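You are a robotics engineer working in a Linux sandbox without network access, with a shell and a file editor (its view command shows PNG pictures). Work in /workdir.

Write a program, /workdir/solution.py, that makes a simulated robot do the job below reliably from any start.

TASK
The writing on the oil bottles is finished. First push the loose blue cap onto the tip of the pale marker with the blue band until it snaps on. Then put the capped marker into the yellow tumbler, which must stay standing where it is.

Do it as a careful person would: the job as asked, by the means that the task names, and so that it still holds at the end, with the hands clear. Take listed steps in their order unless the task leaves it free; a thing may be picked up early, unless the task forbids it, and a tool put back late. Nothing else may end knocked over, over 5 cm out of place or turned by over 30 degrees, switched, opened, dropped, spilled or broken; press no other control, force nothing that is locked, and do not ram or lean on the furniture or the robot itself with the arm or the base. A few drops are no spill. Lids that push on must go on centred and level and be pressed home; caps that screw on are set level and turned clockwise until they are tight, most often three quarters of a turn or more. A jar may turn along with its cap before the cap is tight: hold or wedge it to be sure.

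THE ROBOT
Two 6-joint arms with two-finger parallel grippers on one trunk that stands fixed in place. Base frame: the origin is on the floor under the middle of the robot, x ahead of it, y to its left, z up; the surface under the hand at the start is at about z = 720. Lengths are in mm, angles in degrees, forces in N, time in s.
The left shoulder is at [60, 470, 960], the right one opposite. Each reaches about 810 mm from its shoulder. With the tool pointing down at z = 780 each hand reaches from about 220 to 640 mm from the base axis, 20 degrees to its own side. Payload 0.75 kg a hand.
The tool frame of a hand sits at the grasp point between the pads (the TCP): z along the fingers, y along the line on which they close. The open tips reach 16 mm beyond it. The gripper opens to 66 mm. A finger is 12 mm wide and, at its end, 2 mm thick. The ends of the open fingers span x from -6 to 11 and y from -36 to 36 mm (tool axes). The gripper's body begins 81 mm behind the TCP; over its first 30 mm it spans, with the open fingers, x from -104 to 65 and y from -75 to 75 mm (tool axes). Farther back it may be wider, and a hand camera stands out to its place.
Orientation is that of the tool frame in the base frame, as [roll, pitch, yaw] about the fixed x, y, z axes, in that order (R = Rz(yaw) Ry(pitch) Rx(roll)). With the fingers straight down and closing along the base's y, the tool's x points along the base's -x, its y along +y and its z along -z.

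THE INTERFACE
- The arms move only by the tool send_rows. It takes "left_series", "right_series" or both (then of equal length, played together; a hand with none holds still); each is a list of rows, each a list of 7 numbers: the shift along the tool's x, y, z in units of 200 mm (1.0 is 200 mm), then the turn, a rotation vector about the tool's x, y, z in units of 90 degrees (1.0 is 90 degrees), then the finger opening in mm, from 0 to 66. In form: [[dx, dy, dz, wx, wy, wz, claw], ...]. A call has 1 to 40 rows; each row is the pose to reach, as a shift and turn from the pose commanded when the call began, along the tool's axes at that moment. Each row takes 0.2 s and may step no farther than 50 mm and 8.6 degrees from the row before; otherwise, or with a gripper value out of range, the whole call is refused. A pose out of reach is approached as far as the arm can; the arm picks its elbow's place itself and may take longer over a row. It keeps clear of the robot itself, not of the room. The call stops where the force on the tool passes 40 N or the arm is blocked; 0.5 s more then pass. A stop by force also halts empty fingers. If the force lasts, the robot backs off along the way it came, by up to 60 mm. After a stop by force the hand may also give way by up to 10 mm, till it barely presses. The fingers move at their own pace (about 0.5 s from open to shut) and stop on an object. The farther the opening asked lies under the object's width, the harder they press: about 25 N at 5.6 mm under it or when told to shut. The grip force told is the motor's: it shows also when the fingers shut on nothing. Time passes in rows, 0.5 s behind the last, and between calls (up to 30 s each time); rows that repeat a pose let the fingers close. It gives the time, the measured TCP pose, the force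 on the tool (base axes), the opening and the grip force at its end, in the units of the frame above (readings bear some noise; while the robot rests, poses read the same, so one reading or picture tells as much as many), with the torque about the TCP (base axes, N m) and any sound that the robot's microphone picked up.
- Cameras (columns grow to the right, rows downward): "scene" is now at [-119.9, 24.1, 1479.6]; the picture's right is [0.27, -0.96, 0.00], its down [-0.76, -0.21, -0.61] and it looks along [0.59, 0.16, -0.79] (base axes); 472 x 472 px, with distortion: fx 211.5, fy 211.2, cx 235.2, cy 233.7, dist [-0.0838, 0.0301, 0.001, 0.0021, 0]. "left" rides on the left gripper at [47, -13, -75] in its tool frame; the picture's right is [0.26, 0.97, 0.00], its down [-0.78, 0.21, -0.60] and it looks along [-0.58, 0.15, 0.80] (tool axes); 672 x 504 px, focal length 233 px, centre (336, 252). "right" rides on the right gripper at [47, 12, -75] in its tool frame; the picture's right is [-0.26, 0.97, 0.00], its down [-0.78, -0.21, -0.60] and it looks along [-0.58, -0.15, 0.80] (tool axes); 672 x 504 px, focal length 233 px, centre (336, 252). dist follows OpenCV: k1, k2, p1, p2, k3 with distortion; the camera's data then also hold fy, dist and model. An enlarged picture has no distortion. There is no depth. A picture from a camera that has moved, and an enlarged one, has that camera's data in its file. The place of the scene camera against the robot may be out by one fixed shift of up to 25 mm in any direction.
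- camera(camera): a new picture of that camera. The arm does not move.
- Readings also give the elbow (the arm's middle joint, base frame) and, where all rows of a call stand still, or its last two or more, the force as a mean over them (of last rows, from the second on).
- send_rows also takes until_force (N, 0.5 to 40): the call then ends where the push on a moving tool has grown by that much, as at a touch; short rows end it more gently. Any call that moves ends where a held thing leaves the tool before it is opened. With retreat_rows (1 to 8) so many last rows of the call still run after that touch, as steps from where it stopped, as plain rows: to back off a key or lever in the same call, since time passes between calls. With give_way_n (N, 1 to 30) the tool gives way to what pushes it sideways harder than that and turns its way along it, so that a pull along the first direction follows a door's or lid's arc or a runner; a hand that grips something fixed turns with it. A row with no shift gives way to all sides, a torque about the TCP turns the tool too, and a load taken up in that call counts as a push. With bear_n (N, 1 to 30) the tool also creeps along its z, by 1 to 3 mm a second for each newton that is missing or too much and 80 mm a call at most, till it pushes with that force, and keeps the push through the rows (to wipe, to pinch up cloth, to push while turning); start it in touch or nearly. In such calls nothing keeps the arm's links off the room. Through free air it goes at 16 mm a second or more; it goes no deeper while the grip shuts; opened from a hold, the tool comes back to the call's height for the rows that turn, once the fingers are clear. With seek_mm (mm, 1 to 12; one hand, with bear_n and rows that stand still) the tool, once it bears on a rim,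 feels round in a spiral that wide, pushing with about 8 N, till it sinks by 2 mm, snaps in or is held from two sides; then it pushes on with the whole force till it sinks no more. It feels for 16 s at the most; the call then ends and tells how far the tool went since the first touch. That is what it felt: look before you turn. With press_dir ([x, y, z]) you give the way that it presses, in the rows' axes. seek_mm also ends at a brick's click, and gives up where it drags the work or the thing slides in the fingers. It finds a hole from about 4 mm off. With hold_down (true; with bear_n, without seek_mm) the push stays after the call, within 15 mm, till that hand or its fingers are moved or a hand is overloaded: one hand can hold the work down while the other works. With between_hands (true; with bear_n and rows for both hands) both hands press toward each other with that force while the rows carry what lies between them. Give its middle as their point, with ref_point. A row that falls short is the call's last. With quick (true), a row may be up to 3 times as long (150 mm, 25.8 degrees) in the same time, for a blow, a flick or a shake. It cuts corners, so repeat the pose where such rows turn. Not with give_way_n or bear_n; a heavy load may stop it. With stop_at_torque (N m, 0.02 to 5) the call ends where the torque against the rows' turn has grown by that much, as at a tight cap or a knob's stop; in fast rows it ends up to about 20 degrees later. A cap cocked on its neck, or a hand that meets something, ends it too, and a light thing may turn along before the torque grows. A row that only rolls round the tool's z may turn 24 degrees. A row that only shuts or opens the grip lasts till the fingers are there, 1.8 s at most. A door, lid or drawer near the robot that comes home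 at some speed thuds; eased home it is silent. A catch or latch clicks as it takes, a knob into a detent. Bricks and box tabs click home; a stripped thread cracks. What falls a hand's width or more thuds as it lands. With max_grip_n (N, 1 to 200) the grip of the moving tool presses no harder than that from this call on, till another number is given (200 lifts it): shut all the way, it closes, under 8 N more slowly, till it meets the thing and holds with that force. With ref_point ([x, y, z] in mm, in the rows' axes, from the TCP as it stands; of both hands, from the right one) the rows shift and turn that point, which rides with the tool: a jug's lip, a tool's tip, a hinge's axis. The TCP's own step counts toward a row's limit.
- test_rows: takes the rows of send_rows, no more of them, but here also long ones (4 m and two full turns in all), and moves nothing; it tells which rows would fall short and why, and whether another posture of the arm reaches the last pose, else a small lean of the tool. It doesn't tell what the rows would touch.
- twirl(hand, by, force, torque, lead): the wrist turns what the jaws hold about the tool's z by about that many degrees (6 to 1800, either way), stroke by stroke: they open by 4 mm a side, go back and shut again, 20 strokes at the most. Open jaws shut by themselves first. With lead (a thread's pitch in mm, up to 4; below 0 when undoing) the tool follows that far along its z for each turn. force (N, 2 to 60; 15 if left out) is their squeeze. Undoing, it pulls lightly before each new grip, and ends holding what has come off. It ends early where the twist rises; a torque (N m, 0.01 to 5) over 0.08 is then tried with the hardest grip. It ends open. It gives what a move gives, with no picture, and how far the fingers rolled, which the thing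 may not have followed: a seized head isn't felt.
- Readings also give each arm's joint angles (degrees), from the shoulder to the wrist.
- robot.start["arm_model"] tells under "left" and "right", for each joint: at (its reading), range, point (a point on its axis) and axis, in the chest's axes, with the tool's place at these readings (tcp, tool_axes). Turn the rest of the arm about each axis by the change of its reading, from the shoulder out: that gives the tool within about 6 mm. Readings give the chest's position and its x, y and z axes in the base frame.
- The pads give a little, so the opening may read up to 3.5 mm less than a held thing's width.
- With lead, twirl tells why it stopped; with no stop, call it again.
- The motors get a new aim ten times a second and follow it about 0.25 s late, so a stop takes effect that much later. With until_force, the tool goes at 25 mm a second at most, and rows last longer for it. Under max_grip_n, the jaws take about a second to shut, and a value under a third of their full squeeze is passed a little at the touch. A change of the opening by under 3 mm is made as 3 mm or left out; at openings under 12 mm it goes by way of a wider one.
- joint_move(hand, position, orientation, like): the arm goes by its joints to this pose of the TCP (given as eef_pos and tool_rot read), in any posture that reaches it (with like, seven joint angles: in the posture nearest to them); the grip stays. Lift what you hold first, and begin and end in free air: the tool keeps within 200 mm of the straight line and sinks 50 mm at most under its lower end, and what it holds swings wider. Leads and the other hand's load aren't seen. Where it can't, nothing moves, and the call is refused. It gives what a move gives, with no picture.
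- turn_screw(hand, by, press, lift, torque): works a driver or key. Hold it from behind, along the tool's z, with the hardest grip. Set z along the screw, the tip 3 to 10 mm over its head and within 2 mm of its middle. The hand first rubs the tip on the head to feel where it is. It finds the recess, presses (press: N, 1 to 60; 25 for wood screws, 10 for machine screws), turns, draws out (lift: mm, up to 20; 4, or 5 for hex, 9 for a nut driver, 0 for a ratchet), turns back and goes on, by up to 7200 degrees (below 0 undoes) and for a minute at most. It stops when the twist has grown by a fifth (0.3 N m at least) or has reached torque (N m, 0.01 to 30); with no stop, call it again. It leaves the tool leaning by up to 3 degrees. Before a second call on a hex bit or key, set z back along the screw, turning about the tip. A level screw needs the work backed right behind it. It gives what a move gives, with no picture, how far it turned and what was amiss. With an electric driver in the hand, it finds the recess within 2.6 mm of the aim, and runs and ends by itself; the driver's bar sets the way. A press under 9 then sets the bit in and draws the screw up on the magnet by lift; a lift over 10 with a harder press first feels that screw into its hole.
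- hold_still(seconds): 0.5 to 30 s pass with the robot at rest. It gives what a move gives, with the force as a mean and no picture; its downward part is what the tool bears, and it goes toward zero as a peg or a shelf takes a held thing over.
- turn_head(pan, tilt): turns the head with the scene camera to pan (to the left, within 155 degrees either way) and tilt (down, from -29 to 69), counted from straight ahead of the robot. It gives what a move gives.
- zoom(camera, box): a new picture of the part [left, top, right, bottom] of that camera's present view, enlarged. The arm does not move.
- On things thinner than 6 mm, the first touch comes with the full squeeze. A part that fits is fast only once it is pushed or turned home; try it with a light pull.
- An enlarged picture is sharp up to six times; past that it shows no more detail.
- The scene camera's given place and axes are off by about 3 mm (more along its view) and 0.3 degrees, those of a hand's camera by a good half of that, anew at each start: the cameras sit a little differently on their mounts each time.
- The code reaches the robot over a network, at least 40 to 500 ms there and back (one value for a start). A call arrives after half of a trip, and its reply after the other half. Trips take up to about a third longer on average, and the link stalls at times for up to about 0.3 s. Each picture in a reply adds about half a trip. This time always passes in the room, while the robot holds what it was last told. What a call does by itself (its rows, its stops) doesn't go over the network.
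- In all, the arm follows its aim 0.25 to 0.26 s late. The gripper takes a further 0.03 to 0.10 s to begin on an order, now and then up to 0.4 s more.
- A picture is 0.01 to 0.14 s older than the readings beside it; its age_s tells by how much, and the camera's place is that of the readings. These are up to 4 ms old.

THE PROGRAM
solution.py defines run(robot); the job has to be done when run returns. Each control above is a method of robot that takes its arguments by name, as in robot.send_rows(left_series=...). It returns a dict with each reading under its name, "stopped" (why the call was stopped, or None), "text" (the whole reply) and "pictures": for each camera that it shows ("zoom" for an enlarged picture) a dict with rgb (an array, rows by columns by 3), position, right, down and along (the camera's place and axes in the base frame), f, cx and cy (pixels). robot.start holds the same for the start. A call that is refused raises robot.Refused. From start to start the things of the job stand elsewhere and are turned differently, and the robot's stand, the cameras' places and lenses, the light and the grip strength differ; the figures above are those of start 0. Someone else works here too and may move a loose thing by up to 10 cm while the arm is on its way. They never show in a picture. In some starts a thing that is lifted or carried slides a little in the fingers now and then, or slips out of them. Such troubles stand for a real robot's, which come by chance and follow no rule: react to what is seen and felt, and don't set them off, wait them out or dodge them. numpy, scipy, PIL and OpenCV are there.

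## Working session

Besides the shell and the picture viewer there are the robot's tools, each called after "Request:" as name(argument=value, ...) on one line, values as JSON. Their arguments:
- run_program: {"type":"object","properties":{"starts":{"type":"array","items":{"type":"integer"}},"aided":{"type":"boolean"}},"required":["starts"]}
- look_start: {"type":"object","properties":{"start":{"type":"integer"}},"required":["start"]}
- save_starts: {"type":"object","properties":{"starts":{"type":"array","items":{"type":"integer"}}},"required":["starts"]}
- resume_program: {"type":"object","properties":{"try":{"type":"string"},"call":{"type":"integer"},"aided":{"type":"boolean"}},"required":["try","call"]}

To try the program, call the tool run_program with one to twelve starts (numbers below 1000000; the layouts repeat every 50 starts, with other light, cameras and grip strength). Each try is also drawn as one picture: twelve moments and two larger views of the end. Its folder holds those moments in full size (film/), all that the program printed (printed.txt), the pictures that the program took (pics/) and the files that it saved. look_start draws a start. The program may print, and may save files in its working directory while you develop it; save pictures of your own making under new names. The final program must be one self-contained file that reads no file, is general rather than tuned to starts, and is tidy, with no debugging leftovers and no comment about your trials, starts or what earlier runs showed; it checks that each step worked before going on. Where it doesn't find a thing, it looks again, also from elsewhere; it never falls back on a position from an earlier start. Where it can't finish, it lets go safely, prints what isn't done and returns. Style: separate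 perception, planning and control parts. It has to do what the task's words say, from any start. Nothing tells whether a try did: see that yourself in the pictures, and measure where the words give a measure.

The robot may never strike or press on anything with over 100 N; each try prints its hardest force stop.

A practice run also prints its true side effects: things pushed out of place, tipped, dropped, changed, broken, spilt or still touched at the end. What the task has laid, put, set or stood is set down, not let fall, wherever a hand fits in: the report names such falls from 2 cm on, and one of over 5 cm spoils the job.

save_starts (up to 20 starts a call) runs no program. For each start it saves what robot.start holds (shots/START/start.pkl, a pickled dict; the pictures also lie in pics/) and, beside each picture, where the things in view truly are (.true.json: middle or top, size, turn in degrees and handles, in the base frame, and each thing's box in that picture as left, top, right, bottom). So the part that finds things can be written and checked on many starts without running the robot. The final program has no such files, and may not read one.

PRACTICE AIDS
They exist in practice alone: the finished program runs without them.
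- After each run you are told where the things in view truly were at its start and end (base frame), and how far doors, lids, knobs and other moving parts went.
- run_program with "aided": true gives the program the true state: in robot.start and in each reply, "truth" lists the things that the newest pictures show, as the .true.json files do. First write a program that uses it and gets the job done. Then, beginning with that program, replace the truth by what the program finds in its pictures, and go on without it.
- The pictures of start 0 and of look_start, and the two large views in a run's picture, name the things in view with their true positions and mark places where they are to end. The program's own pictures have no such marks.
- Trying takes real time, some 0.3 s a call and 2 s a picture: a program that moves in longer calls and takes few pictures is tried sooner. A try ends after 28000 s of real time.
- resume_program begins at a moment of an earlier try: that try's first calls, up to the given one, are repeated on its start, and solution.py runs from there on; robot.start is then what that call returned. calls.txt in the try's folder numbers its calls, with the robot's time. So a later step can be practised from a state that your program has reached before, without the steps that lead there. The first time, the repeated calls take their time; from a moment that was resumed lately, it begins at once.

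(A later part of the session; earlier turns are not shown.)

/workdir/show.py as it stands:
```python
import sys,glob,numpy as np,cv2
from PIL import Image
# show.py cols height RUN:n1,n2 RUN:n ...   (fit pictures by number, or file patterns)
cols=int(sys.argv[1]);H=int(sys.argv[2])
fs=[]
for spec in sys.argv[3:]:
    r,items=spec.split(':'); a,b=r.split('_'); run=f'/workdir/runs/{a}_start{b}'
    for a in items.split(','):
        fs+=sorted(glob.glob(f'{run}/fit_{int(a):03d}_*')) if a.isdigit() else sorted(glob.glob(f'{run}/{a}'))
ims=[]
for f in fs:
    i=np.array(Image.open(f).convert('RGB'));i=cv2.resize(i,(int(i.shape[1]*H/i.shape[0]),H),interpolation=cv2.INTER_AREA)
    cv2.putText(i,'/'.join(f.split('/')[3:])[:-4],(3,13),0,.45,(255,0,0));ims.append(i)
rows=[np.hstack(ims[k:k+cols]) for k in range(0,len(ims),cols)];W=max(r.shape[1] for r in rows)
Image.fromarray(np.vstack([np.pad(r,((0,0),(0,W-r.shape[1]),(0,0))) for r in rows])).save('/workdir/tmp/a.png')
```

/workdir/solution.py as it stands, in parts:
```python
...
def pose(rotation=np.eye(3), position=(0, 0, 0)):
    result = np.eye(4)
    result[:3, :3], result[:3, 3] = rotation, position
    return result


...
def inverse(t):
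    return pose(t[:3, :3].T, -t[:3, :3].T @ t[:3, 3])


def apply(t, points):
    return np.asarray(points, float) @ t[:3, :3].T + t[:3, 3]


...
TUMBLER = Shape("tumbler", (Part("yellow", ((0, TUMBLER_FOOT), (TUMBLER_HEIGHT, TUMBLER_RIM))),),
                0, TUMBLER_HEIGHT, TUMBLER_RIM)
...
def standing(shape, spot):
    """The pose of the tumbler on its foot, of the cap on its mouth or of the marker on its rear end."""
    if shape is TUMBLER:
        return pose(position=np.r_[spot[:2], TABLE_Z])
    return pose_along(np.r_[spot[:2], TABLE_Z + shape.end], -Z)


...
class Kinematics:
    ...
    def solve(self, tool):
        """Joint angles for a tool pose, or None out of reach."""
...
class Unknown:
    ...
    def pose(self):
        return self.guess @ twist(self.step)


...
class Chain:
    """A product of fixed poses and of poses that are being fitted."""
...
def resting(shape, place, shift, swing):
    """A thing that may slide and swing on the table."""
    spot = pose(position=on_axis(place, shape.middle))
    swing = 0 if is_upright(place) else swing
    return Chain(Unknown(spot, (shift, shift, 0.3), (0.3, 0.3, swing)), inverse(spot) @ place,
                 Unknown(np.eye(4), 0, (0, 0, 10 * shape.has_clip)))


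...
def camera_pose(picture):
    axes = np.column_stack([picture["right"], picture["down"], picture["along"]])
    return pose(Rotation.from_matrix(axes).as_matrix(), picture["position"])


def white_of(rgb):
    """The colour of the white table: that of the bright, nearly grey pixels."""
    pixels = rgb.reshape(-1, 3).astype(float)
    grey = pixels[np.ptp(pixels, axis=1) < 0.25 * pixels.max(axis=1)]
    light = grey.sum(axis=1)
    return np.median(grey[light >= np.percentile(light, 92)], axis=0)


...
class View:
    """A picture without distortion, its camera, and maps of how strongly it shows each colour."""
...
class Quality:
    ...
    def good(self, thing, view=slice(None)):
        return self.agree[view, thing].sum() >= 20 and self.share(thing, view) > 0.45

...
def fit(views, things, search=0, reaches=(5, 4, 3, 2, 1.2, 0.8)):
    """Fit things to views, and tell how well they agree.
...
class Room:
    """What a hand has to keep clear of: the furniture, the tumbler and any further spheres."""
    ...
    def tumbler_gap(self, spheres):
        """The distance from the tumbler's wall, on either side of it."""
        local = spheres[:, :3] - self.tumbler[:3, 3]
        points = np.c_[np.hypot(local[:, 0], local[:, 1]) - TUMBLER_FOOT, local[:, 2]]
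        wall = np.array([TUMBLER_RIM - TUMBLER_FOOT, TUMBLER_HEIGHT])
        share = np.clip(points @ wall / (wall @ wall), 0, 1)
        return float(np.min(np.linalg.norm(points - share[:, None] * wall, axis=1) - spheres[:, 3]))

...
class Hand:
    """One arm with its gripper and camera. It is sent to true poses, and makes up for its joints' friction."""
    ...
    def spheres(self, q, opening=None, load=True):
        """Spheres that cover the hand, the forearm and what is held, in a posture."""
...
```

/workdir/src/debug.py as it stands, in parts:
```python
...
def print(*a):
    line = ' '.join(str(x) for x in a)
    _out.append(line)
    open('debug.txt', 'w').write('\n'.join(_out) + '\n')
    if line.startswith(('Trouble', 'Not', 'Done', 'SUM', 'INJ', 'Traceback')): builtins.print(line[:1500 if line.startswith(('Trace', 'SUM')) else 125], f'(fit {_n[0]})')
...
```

View /workdir/tmp/ends.png

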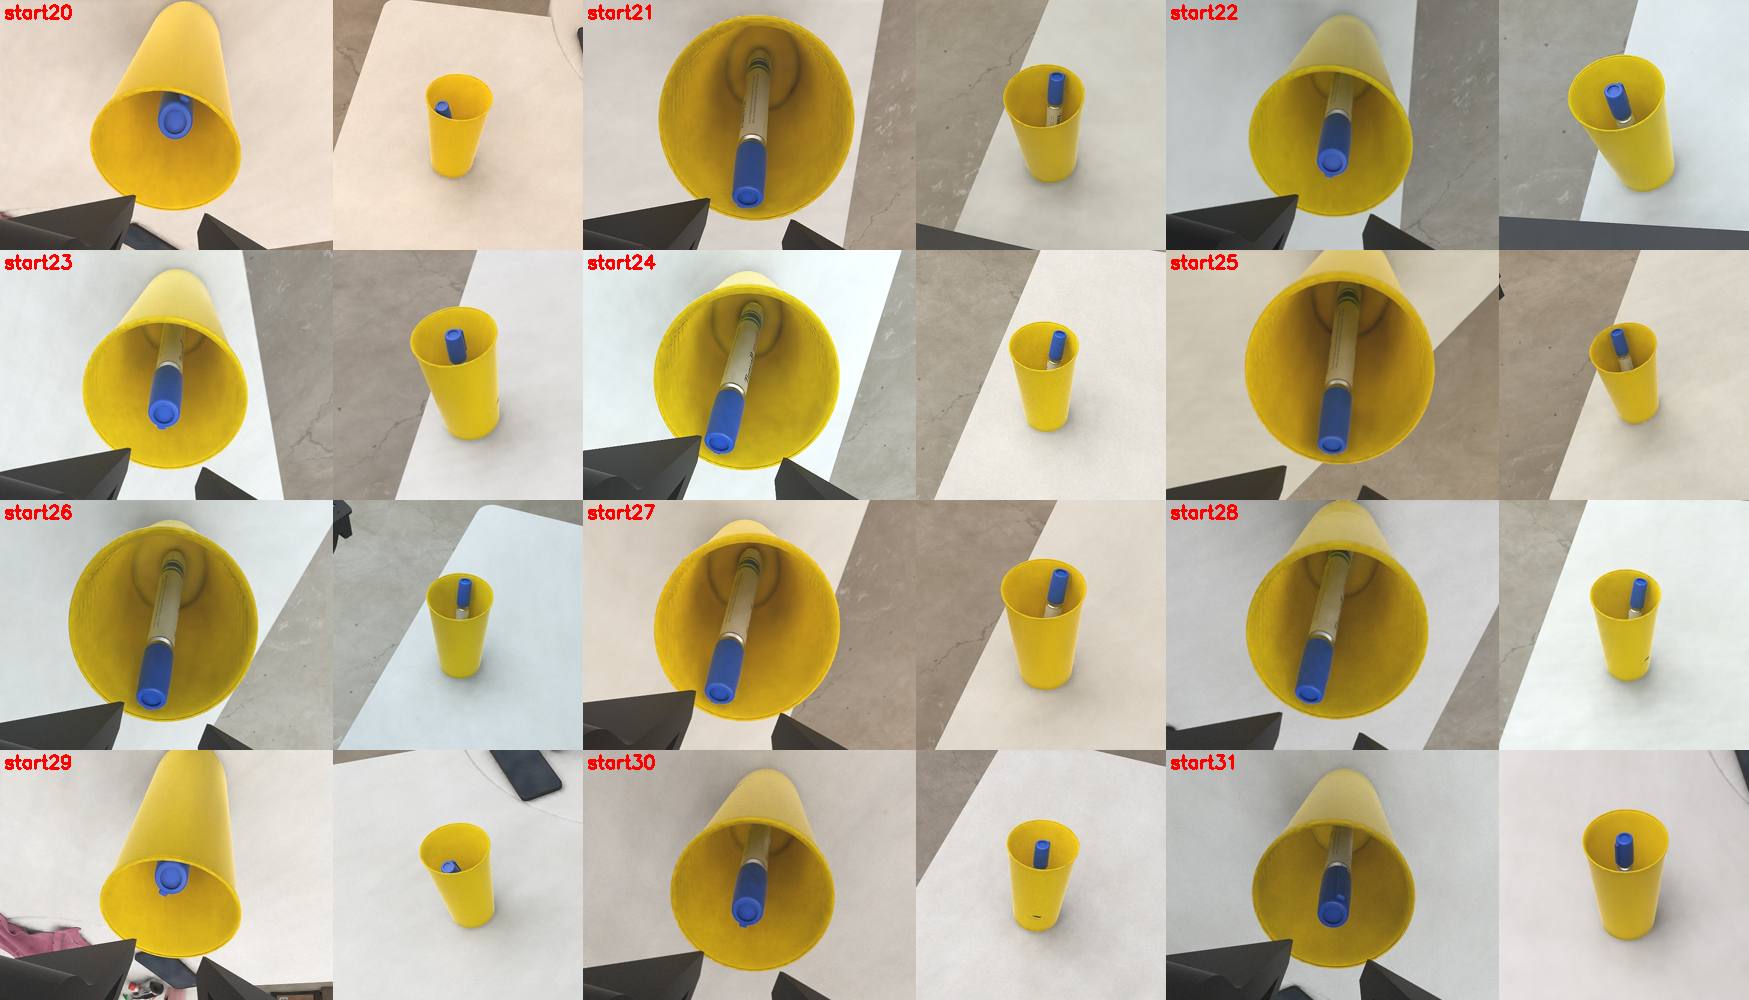

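View /workdir/runs/024_start20/film.png

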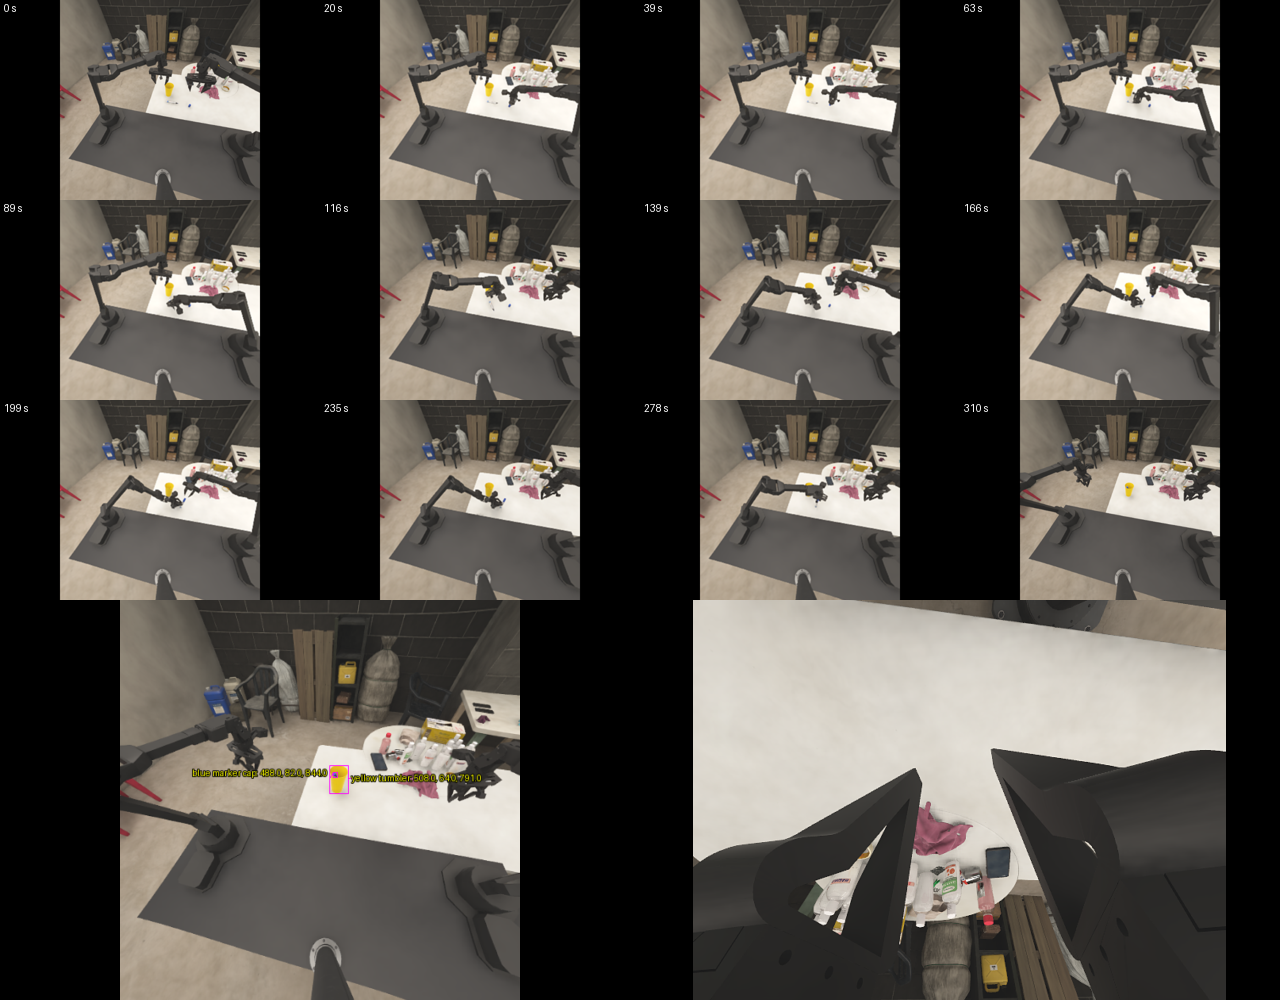

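Request:
run_program(starts=[32,33,34,35,36,37,38,39,40,41,42,43])

```text
start 32: the program ran to its end; ended at 176 s after 115 calls; force stops 0; side effects: none; picture: runs/025_start32/film.png
truly, at the start (base frame, mm): blue marker middle [352.0, 59.0, 729.0], turned -2.0 degrees; yellow tumbler middle [427.0, 235.0, 791.0], turned 6.0 degrees; blue marker cap middle [340.0, -121.0, 738.0], turned -90.0 degrees
truly, at the end (base frame, mm): blue marker middle [437.0, 241.0, 789.0], turned 94.0 degrees; yellow tumbler middle [427.0, 235.0, 791.0], turned 6.0 degrees; blue marker cap middle [451.0, 249.0, 844.0], turned 12.0 degrees; maroon rag middle [617.0, -370.0, 731.0], its own corners [[577.0, -232.0, 721.0], [501.0, -457.0, 727.0], [676.0, -468.0, 724.0], [711.0, -320.0, 725.0]], 63% lying open
truly, parts that move: near sanitiser bottle press disc turns from 0 (shut) to 22 (open) degrees: 14 at the start, 14 to 14 on the way, 14 at the end
Done: the capped marker stands in the tumbler.

start 33: the program ran to its end; ended at 174 s after 120 calls; force stops 0; side effects: none; picture: runs/025_start33/film.png
truly, at the start (base frame, mm): blue marker middle [352.0, 59.0, 729.0], turned -2.0 degrees; yellow tumbler middle [466.0, 103.0, 791.0], turned 136.0 degrees; blue marker cap middle [340.0, -121.0, 738.0], turned -90.0 degrees
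truly, at the end (base frame, mm): blue marker middle [466.0, 105.0, 789.0], turned 79.0 degrees; yellow tumbler middle [466.0, 103.0, 791.0], turned 136.0 degrees; blue marker cap middle [467.0, 104.0, 846.0], turned -32.0 degrees; maroon rag middle [617.0, -370.0, 731.0], its own corners [[577.0, -232.0, 721.0], [501.0, -457.0, 727.0], [676.0, -468.0, 724.0], [711.0, -320.0, 725.0]], 63% lying open
truly, parts that move: near sanitiser bottle press disc turns from 0 (shut) to 22 (open) degrees: 14 at the start, 14 to 14 on the way, 14 at the end
Done: the capped marker stands in the tumbler.

start 34: the program ran to its end; ended at 201 s after 119 calls; force stops 0; side effects: none; picture: runs/025_start34/film.png
truly, at the start (base frame, mm): blue marker middle [402.0, 59.0, 729.0], turned -2.0 degrees; yellow tumbler middle [491.0, 228.0, 791.0], turned 145.0 degrees; blue marker cap middle [390.0, -121.0, 738.0], turned -90.0 degrees
truly, at the end (base frame, mm): blue marker middle [502.0, 223.0, 789.0], turned 73.0 degrees; yellow tumbler middle [491.0, 228.0, 791.0], turned 145.0 degrees; blue marker cap middle [515.0, 216.0, 844.0], turned -8.0 degrees
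truly, parts that move: near sanitiser bottle press disc turns from 0 (shut) to 22 (open) degrees: 14 at the start, 14 to 14 on the way, 14 at the end; first oil bottle press disc turns from 0 (shut) to 22 (open) degrees: 0 at the start, 0 to 0 on the way, 0 at the end
Done: the capped marker stands in the tumbler.

start 35: the program ran to its end; ended at 270 s after 214 calls; force stops 0; side effects: none; picture: runs/025_start35/film.png
truly, at the start (base frame, mm): blue marker middle [352.0, 59.0, 729.0], turned -2.0 degrees; yellow tumbler middle [432.0, 119.0, 791.0], turned -166.0 degrees; blue marker cap middle [340.0, -121.0, 738.0], turned -90.0 degrees
truly, at the end (base frame, mm): blue marker middle [459.0, 119.0, 789.0], turned 163.0 degrees; yellow tumbler middle [449.0, 128.0, 791.0], turned 177.0 degrees; blue marker cap middle [471.0, 111.0, 845.0], turned -19.0 degrees; maroon rag middle [617.0, -371.0, 731.0], its own corners [[577.0, -232.0, 721.0], [501.0, -457.0, 727.0], [676.0, -468.0, 724.0], [711.0, -320.0, 725.0]], 63% lying open
truly, parts that move: near sanitiser bottle press disc turns from 0 (shut) to 22 (open) degrees: 14 at the start, 14 to 14 on the way, 14 at the end; first oil bottle press disc turns from 0 (shut) to 22 (open) degrees: 0 at the start, 0 to 0 on the way, 0 at the end
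Trouble: the left hand was stopped: stopped in row 7 (left hand): the held thing left the tool; the commanded pose is now the measured one
Trouble: the left hand was stopped: stopped in row 7 (left hand): the held thing left the tool; the commanded pose is now the measured one
Trouble: the left hand was stopped: stopped in row 5 (left hand): the held thing left the tool; the commanded pose is now the measured one
Trouble: the tumbler is not where it was
Done: the capped marker stands in the tumbler.

start 36: the program ran to its end; ended at 164 s after 109 calls; force stops 0; side effects: none; picture: runs/025_start36/film.png
truly, at the start (base frame, mm): blue marker middle [352.0, 59.0, 729.0], turned -2.0 degrees; yellow tumbler middle [437.0, 180.0, 791.0], turned 83.0 degrees; blue marker cap middle [340.0, -121.0, 738.0], turned -90.0 degrees
truly, at the end (base frame, mm): blue marker middle [437.0, 177.0, 789.0], turned 93.0 degrees; yellow tumbler middle [437.0, 180.0, 791.0], turned 83.0 degrees; blue marker cap middle [438.0, 177.0, 846.0], turned -15.0 degrees; maroon rag middle [617.0, -371.0, 731.0], its own corners [[577.0, -232.0, 721.0], [501.0, -457.0, 727.0], [676.0, -468.0, 724.0], [711.0, -320.0, 725.0]], 63% lying open
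truly, parts that move: near sanitiser bottle press disc turns from 0 (shut) to 22 (open) degrees: 14 at the start, 14 to 14 on the way, 14 at the end; first oil bottle press disc turns from 0 (shut) to 22 (open) degrees: 0 at the start, 0 to 0 on the way, 0 at the end
Done: the capped marker stands in the tumbler.

start 37: the program ran to its end; ended at 171 s after 111 calls; force stops 0; side effects: none; picture: runs/025_start37/film.png
truly, at the start (base frame, mm): blue marker middle [402.0, 59.0, 729.0], turned -2.0 degrees; yellow tumbler middle [500.0, 178.0, 791.0], turned 133.0 degrees; blue marker cap middle [390.0, -121.0, 738.0], turned -90.0 degrees
truly, at the end (base frame, mm): blue marker middle [499.0, 180.0, 789.0], turned 76.0 degrees; yellow tumbler middle [500.0, 178.0, 791.0], turned 133.0 degrees; blue marker cap middle [500.0, 180.0, 846.0], turned -16.0 degrees
truly, parts that move: near sanitiser bottle press disc turns from 0 (shut) to 22 (open) degrees: 14 at the start, 14 to 14 on the way, 14 at the end
Done: the capped marker stands in the tumbler.

start 38: the program ran to its end; ended at 198 s after 116 calls; force stops 0; side effects: none; picture: runs/025_start38/film.png
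truly, at the start (base frame, mm): blue marker middle [352.0, 109.0, 729.0], turned -2.0 degrees; yellow tumbler middle [393.0, 293.0, 791.0], turned 8.0 degrees; blue marker cap middle [340.0, -71.0, 738.0], turned -90.0 degrees
truly, at the end (base frame, mm): blue marker middle [402.0, 301.0, 789.0], turned 88.0 degrees; yellow tumbler middle [393.0, 293.0, 791.0], turned 8.0 degrees; blue marker cap middle [414.0, 310.0, 844.0], turned 11.0 degrees; maroon rag middle [617.0, -320.0, 731.0], its own corners [[577.0, -182.0, 721.0], [501.0, -407.0, 727.0], [676.0, -418.0, 724.0], [711.0, -270.0, 725.0]], 63% lying open
truly, parts that move: near sanitiser bottle press disc turns from 0 (shut) to 22 (open) degrees: 14 at the start, 14 to 14 on the way, 14 at the end
Done: the capped marker stands in the tumbler.

start 39: the program ran to its end; ended at 209 s after 145 calls; force stops 0; side effects: none; picture: runs/025_start39/film.png
truly, at the start (base frame, mm): blue marker middle [402.0, 59.0, 729.0], turned -2.0 degrees; yellow tumbler middle [445.0, 232.0, 791.0], turned -8.0 degrees; blue marker cap middle [390.0, -121.0, 738.0], turned -90.0 degrees
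truly, at the end (base frame, mm): blue marker middle [456.0, 235.0, 789.0], turned 176.0 degrees; yellow tumbler middle [445.0, 232.0, 791.0], turned -8.0 degrees; blue marker cap middle [469.0, 245.0, 844.0], turned 24.0 degrees
truly, parts that move: near sanitiser bottle press disc turns from 0 (shut) to 22 (open) degrees: 14 at the start, 14 to 14 on the way, 14 at the end
Trouble: the left hand was stopped: stopped in row 6 (left hand): the held thing left the tool; the commanded pose is now the measured one
Done: the capped marker stands in the tumbler.

start 40: the program ran to its end; ended at 155 s after 118 calls; force stops 0; side effects: none; picture: runs/025_start40/film.png
truly, at the start (base frame, mm): blue marker middle [352.0, 59.0, 729.0], turned -2.0 degrees; yellow tumbler middle [439.0, 144.0, 791.0], turned -156.0 degrees; blue marker cap middle [340.0, -121.0, 738.0], turned -90.0 degrees
truly, at the end (base frame, mm): blue marker middle [446.0, 137.0, 789.0], turned 83.0 degrees; yellow tumbler middle [439.0, 144.0, 791.0], turned -156.0 degrees; blue marker cap middle [460.0, 128.0, 843.0], turned -30.0 degrees; maroon rag middle [617.0, -370.0, 731.0], its own corners [[577.0, -232.0, 721.0], [501.0, -457.0, 727.0], [676.0, -468.0, 724.0], [711.0, -320.0, 725.0]], 63% lying open
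truly, parts that move: near sanitiser bottle press disc turns from 0 (shut) to 22 (open) degrees: 14 at the start, 14 to 14 on the way, 14 at the end
Done: the capped marker stands in the tumbler.

start 41: the program ran to its end; ended at 171 s after 116 calls; force stops 0; side effects: none; picture: runs/025_start41/film.png
truly, at the start (base frame, mm): blue marker middle [302.0, 109.0, 729.0], turned -2.0 degrees; yellow tumbler middle [417.0, 244.0, 791.0], turned -21.0 degrees; blue marker cap middle [290.0, -71.0, 738.0], turned -90.0 degrees
truly, at the end (base frame, mm): blue marker middle [429.0, 247.0, 788.0], turned 84.0 degrees; yellow tumbler middle [417.0, 244.0, 791.0], turned -21.0 degrees; blue marker cap middle [442.0, 256.0, 844.0], turned -169.0 degrees; maroon rag middle [567.0, -321.0, 731.0], its own corners [[527.0, -182.0, 721.0], [451.0, -407.0, 727.0], [626.0, -418.0, 724.0], [661.0, -270.0, 725.0]], 63% lying open; white cap middle [709.0, -441.0, 868.0], turned -107.0 degrees; first oil bottle press disc middle [728.0, -369.0, 882.0], turned to 0.0 degrees (shut 0.0, open 22.0); white cap middle [728.0, -369.0, 868.0], turned -94.0 degrees; near sanitiser bottle press disc middle [711.0, -228.0, 882.0], turned to 14.0 degrees (shut 0.0, open 22.0)
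truly, parts that move: near sanitiser bottle press disc turns from 0 (shut) to 22 (open) degrees: 14 at the start, 14 to 14 on the way, 14 at the end; first oil bottle press disc turns from 0 (shut) to 22 (open) degrees: 0 at the start, 0 to 0 on the way, 0 at the end
Done: the capped marker stands in the tumbler.

start 42: the program ran to its end; ended at 144 s after 108 calls; force stops 0; side effects: none; picture: runs/025_start42/film.png
truly, at the start (base frame, mm): blue marker middle [352.0, 59.0, 729.0], turned -2.0 degrees; yellow tumbler middle [468.0, 125.0, 791.0], turned 25.0 degrees; blue marker cap middle [340.0, -121.0, 738.0], turned -90.0 degrees
truly, at the end (base frame, mm): blue marker middle [466.0, 127.0, 789.0], turned 75.0 degrees; yellow tumbler middle [468.0, 125.0, 791.0], turned 25.0 degrees; blue marker cap middle [467.0, 127.0, 846.0], turned -18.0 degrees; maroon rag middle [617.0, -370.0, 731.0], its own corners [[577.0, -232.0, 721.0], [501.0, -457.0, 727.0], [676.0, -468.0, 724.0], [711.0, -320.0, 725.0]], 63% lying open
truly, parts that move: near sanitiser bottle press disc turns from 0 (shut) to 22 (open) degrees: 14 at the start, 14 to 14 on the way, 14 at the end
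Done: the capped marker stands in the tumbler.

start 43: the program ran to its end; ended at 164 s after 108 calls; force stops 0; side effects: none; picture: runs/025_start43/film.png
truly, at the start (base frame, mm): blue marker middle [402.0, 109.0, 729.0], turned -2.0 degrees; yellow tumbler middle [501.0, 212.0, 791.0], turned -66.0 degrees; blue marker cap middle [390.0, -71.0, 738.0], turned -90.0 degrees
truly, at the end (base frame, mm): blue marker middle [510.0, 212.0, 789.0], turned 111.0 degrees; yellow tumbler middle [501.0, 212.0, 791.0], turned -66.0 degrees; blue marker cap middle [528.0, 211.0, 843.0], turned -2.0 degrees
truly, parts that move: near sanitiser bottle press disc turns from 0 (shut) to 22 (open) degrees: 14 at the start, 14 to 14 on the way, 14 at the end
Done: the capped marker stands in the tumbler.
```

```bash
cd /workdir && cat > tmp/track.py <<'E'
import sys,glob,json,numpy as np
sys.path.insert(0,'/workdir')
from PIL import Image
from solution import *
d=sys.argv[1]
def load(f):
    p=json.load(open(f));p['rgb']=np.array(Image.open(f[:-4]+'png').convert('RGB'));return p
white=white_of(np.array(Image.open(d+'/pics/000_scene.png').convert('RGB')))
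place=standing(TUMBLER,np.array([float(sys.argv[2]),float(sys.argv[3])]))
for f in sorted(glob.glob(d+'/pics/*zoom.json')):
    p=load(f)
    if p['position'][2]<1400: print(f[-13:-10],'hand',np.round(p['position']));continue
    v=View(p,white,Chain(camera_pose(p)))
    ch=resting(TUMBLER,place,25,0)
    q=fit([v],[(TUMBLER,ch)],search=35)
    if q.good(0): place=ch.pose
    print(f[-13:-10],'scene',ch.pose[:2,3].round(1) if q.good(0) else '-',q.agree.sum(),q.differ.sum())
E
python tmp/track.py runs/025_start35 432 119 | tr '\n' ';' | fold -w 220; echo; cat runs/025_start35/calls.txt | tr '\n' ';' | cut -c1-5200
```

```text
003 scene [440.5 122.8] 75.0 3.0;004 scene [440.3 122.8] 191.0 9.0;005 scene [440.1 122.8] 151.0 13.0;006 scene - 9.0 0.0;007 scene [440.2 123. ] 188.0 12.0;008 scene [440.  122.8] 136.0 14.0;009 scene - 10.0 0.0;010 sce
ne [439.9 122.8] 75.0 3.0;014 scene [440.1 123.1] 188.0 12.0;015 scene - 10.0 0.0;016 hand [359. -71. 997.];019 hand [348. -68. 865.];026 hand [347. -67. 876.];030 scene [440.1 122.9] 146.0 9.0;031 scene [439.9 122.7] 11
3.0 10.0;032 hand [349.  99. 984.];033 hand [349.  99. 984.];036 hand [327.  72. 853.];050 hand [ 357. -113.  947.];051 scene [440.  122.8] 120.0 1.0;052 scene [440.2 121.8] 45.0 2.0;053 scene [439.9 122.5] 88.0 1.0;057 
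scene [440.  122.9] 174.0 12.0;059 scene [440.  122.8] 129.0 15.0;060 hand [348.  82. 981.];062 hand [332.  70. 849.];070 hand [331.  71. 859.];077 hand [ 354. -161.  942.];078 scene [440.  122.9] 125.0 7.0;079 scene [44
0.1 121.8] 58.0 1.0;080 scene [440.1 122.6] 86.0 5.0;083 scene [440.1 123. ] 126.0 12.0;084 scene [440.  122.7] 104.0 9.0;085 hand [300.  28. 980.];087 hand [320.  21. 843.];097 hand [322.  25. 853.];106 hand [ 393. -161
.  942.];107 scene [440.1 122.9] 123.0 8.0;108 scene [441.1 122.6] 48.0 3.0;109 scene [440.  122.7] 104.0 10.0;111 scene [439.9 122.8] 165.0 9.0;112 scene [440.2 122.5] 50.0 0.0;113 hand [370.  69. 950.];116 hand [348.  
23. 821.];125 hand [350.  23. 832.];128 hand [334.  58. 821.];129 scene [440.  122.7] 94.0 0.0;130 hand [334.  58. 821.];138 scene [440.1 122.7] 113.0 16.0;139 scene [439.9 122.7] 85.0 0.0;140 hand [314.  21. 938.];143 h
and [309.  22. 850.];150 hand [308.  20. 857.];153 hand [291.  10. 779.];154 scene [437.7 122.7] 43.0 3.0;155 hand [292.  10. 779.];160 hand [262. -80. 995.];161 scene [437.7 122.8] 29.0 5.0;162 hand [292.   5. 761.];163
 hand [262. -80. 995.];166 scene [437.6 122.5] 42.0 3.0;167 hand [292.   4. 761.];168 hand [258. -80. 977.];175 scene [440.  122.3] 46.0 0.0;176 hand [292.   4. 761.];177 hand [261. -82. 973.];196 hand [306.  12. 775.];1
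97 scene [451.7 122.3] 41.0 10.0;198 hand [306.  12. 775.];208 scene [457.5 131.3] 118.0 26.0;211 scene [457.1 131. ] 120.0 24.0;212 scene [458.3 131.6] 50.0 7.0;213 scene [457.2 131.5] 55.0 0.0;214 scene [457.6 131. ] 3
4.0 0.0;216 scene [457.1 131. ] 94.0 18.0;217 scene [457.6 131.2] 39.0 0.0;218 hand [ 187.   49. 1041.];219 hand [ 187.   49. 1041.];221 hand [236.  -8. 925.];230 hand [236.  -7. 936.];231 scene [456.9 131.2] 63.0 12.0;2
34 hand [ 388.  142. 1075.];235 scene [457.2 131.4] 172.0 22.0;236 hand [ 388.  142. 1075.];239 scene [457.3 131.6] 173.0 18.0;240 hand [389. 142. 978.];245 hand [372. 146. 982.];247 scene [457.  131.2] 186.0 15.0;
1 1.0 s joint_move;2 1.8 s joint_move;3 1.9 s zoom;4 2.0 s zoom;5 2.2 s zoom;6 3.2 s zoom;7 3.6 s zoom;8 3.7 s zoom;9 3.9 s zoom;10 4.2 s zoom;11 7.5 s send_rows;12 11.4 s send_rows;13 11.5 s zoom;14 11.7 s zoom;15 11.9 s zoom;16 14.4 s send_rows;17 14.5 s zoom;18 16.6 s send_rows;19 18.0 s send_rows;20 19.6 s send_rows;21 21.0 s send_rows;22 23.0 s send_rows;23 23.1 s zoom;24 25.4 s send_rows;25 29.4 s send_rows;26 29.4 s zoom;27 29.6 s zoom;28 29.9 s zoom;29 30.0 s zoom;30 34.1 s send_rows;31 34.2 s zoom;32 36.5 s send_rows;33 37.9 s send_rows;34 39.3 s send_rows;35 40.7 s send_rows;36 42.3 s send_rows;37 43.7 s send_rows;38 45.9 s send_rows;39 47.0 s hold_still;40 48.1 s hold_still;41 49.5 s send_rows;42 50.3 s joint_move;43 50.4 s zoom;44 50.6 s zoom;45 50.8 s zoom;46 51.0 s zoom;47 53.2 s send_rows;48 55.9 s send_rows;49 56.0 s zoom;50 56.2 s zoom;51 56.4 s zoom;52 59.2 s send_rows;53 59.3 s zoom;54 61.5 s send_rows;55 62.9 s send_rows;56 64.5 s send_rows;57 65.9 s send_rows;58 67.9 s send_rows;59 68.0 s zoom;60 72.3 s send_rows;61 73.4 s hold_still;62 74.5 s hold_still;63 75.9 s send_rows;64 76.7 s joint_move;65 76.8 s zoom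;66 77.0 s zoom;67 77.2 s zoom;68 77.4 s zoom;69 79.9 s send_rows;70 80.0 s zoom;71 80.2 s zoom;72 80.4 s zoom;73 84.4 s send_rows;74 84.5 s zoom;75 86.6 s send_rows;76 88.0 s send_rows;77 89.4 s send_rows;78 90.8 s send_rows;79 92.4 s send_rows;80 93.8 s send_rows;81 95.9 s send_rows;82 96.0 s zoom;83 98.4 s send_rows;84 101.3 s send_rows;85 102.4 s hold_still;86 103.5 s hold_still;87 105.0 s send_rows;88 105.8 s joint_move;89 105.9 s zoom;90 106.1 s zoom;91 106.3 s zoom;92 106.5 s zoom;93 109.3 s send_rows;94 109.4 s zoom;95 109.6 s zoom;96 109.8 s zoom;97 112.3 s send_rows;98 112.4 s zoom;99 114.8 s send_rows;100 116.4 s send_rows;101 117.8 s send_rows;102 119.2 s send_rows;103 120.8 s send_rows;104 122.2 s send_rows;105 124.2 s send_rows;106 124.3 s zoom;107 126.5 s send_rows;108 126.6 s zoom;109 126.8 s zoom;110 127.0 s zoom;111 128.8 s send_rows;112 130.2 s send_rows;113 131.8 s send_rows;114 133.2 s send_rows;115 135.6 s send_rows;116 137.8 s send_rows;117 137.9 s zoom;118 138.1 s zoom;119 138.3 s zoom;120 140.4 s send_rows;121 140.5 s zoom;122 142.7 s send_rows;123 144.1 s send_rows;124 145.7 s send_rows;125 147.1 s send_rows;126 149.1 s send_rows;127 149.2 s zoom;128 159.0 s send_rows;129 159.1 s zoom;130 159.4 s zoom;131 159.6 s zoom;132 161.4 s send_rows;133 163.2 s send_rows;134 168.2 s send_rows;135 168.3 s zoom;136 168.5 s zoom;137 168.7 s zoom;138 168.9 s zoom;139 171.1 s send_rows;140 172.5 s send_rows;141 172.6 s zoom;142 172.7 s zoom;143 172.9 s zoom;144 175.0 s send_rows;145 176.4 s send_rows;146 179.2 s send_rows;147 180.6 s send_rows;148 182.6 s send_rows;149 182.7 s zoom;150 182.9 s zoom;151 183.1 s zoom;152 185.0 s send_rows;153 186.5 s send_rows;154 188.2 s send_rows;155 189.2 s send_rows;156 190.2 s send_rows;157 191.2 s send_rows;158 192.2 s send_rows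;159 193.2 s send_rows;160 194.2 s send_rows;161 195.1 s send_rows;162 196.1 s send_rows;163 197.3 s send_rows;164 199.5 s send_rows;165 203.6 s send_rows;166 205.6 s send_rows;167 207.7 s send_rows;168 207.8 s zoom;169 208.0 s zoom;170 208.2 s zoom;171 210.4 s send_rows;172 211.8 s send_rows;173 213.2 s send_rows;174 214.8 s send_rows;175 216.2 s send_rows;176 218.3 s send_rows;177 225.5 s send_rows;178 225.6 s zoom;179 226.8 s hold_still;180 227.9 s hold_still;181 228.0 s zoom;182 228.2 s zoom;183 228.4 s zoom;184 228.5 s zoom;185 231.6 s send_rows;186 231.7 s zoom;187 231.9 s zoom;188 232.1 s zoom;189 232.3 s zoom;190 234.9 s send_rows;191 235.0 s zoom;192 237.2 s send_rows;193 238.6 s send_rows;194 240.0 s send_rows;195 241.4 s send_rows;196 243.0 s send_rows;197 244.4 s send_rows;198 246.4 s send_rows;199 246.5 s zoom;200 246.7 s zoom;201 252.1 s send_rows;202 252.2 s zoom;203 252.4 s zoom;204 252.5 s zoom;205 254.2 s send_rows;206 257.8 s send_rows;207 257.9 s zoom;208 258.1 s zoom;209 261.5 s send_rows;210 262.9 s send_rows;211 265.9 s send_rows;212 266.0 s zoom;213 269.7 s send_rows;214 269.8 s zoom;
```

View /workdir/runs/025_start35/film.png

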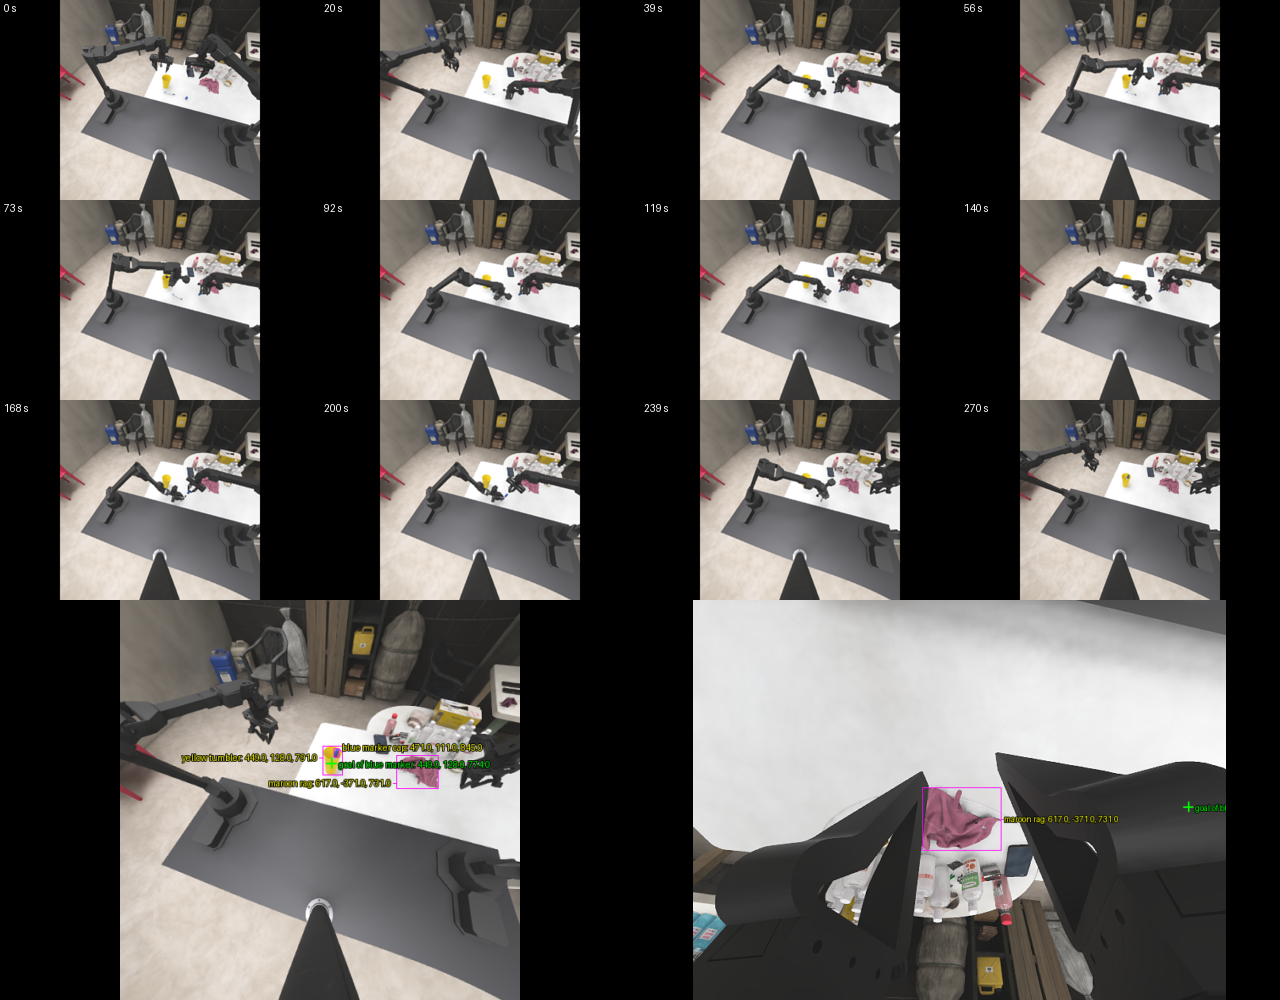

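```bash
cd /workdir && python show.py 3 560 025_35:pics/154_zoom.png,pics/161_zoom.png,pics/175_zoom.png,pics/197_zoom.png,pics/208_zoom.png,film/09_*.png; cat > tmp/gap.py <<'E'
import sys,glob,json,pickle,numpy as np
sys.path.insert(0,'/workdir')
from solution import *
np.set_printoptions(precision=1,suppress=True,linewidth=200)
class R: start=pickle.load(open('/workdir/runs/021_start55/start.pkl','rb'))
h=Hand(R,'left')
room=Room(standing(TUMBLER,np.array([432.,119])))
for n in (153,162,176,196,218):
    p=json.load(open(f'/workdir/runs/025_start35/pics/{n}_zoom.json'))
    T=camera_pose(p)@inverse(h.start_mount)
    q=h.arm.solve(T);s=h.spheres(q,18)
    g=[room.tumbler_gap(x[None]) for x in s];k=int(np.argmin(g))
    print(n,'tcp',T[:3,3],'x',T[:3,0]*57.3,'z',T[:3,2]*57.3,'q',q,'gap',round(g[k],1),k,s[k],'tumbler rim in tool',apply(inverse(T),[432,119,861]))
E
python tmp/gap.py
```

```text
153 tcp [305.5 -72.5 809.6] x [ -1.7  10.2 -56.4] z [  0.1 -56.4 -10.2] q [ -54.7   50.9   98.3 -136.6   55.6  157.4] gap 42.3 26 [305.  124.  845.1  40. ] tumbler rim in tool [ -20.3  126.4 -197.3]
162 tcp [304.3 -76.7 794.5] x [ -0.6   8.6 -56.6] z [ -0.2 -56.7  -8.6] q [ -54.9   54.5   96.  -137.8   58.1  159.8] gap 44.6 26 [304.9 120.8 824.4  40. ] tumbler rim in tool [ -37.8  126.7 -203.8]
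176 tcp [305.3 -76.7 794.7] x [ -0.6   8.5 -56.7] z [  0.1 -56.7  -8.5] q [ -54.9   54.5   96.  -138.2   58.1  160. ] gap 44.7 26 [304.9 120.8 824.4  40. ] tumbler rim in tool [ -37.8  126.8 -203.1]
196 tcp [306.5 -64.1 820.1] x [ -1.    0.2 -57.3] z [ -9.5 -56.5  -0.1] q [ -50.3   56.3   92.6 -126.4   70.2  154.4] gap 11.7 26 [339.6 132.9 820.3  40. ] tumbler rim in tool [ -42.3   92.7 -201.4]
218 tcp [245.2   0.4 994.6] x [-33.3  38.5 -26.2] z [ 17.1 -19.9 -50.9] q [-72.5  13.2  89.5  13.1  52.6 -29.1] gap 200.4 1 [255.6   4.5 984.1   5. ] tumbler rim in tool [ 32.2 219.2 133.1]
```

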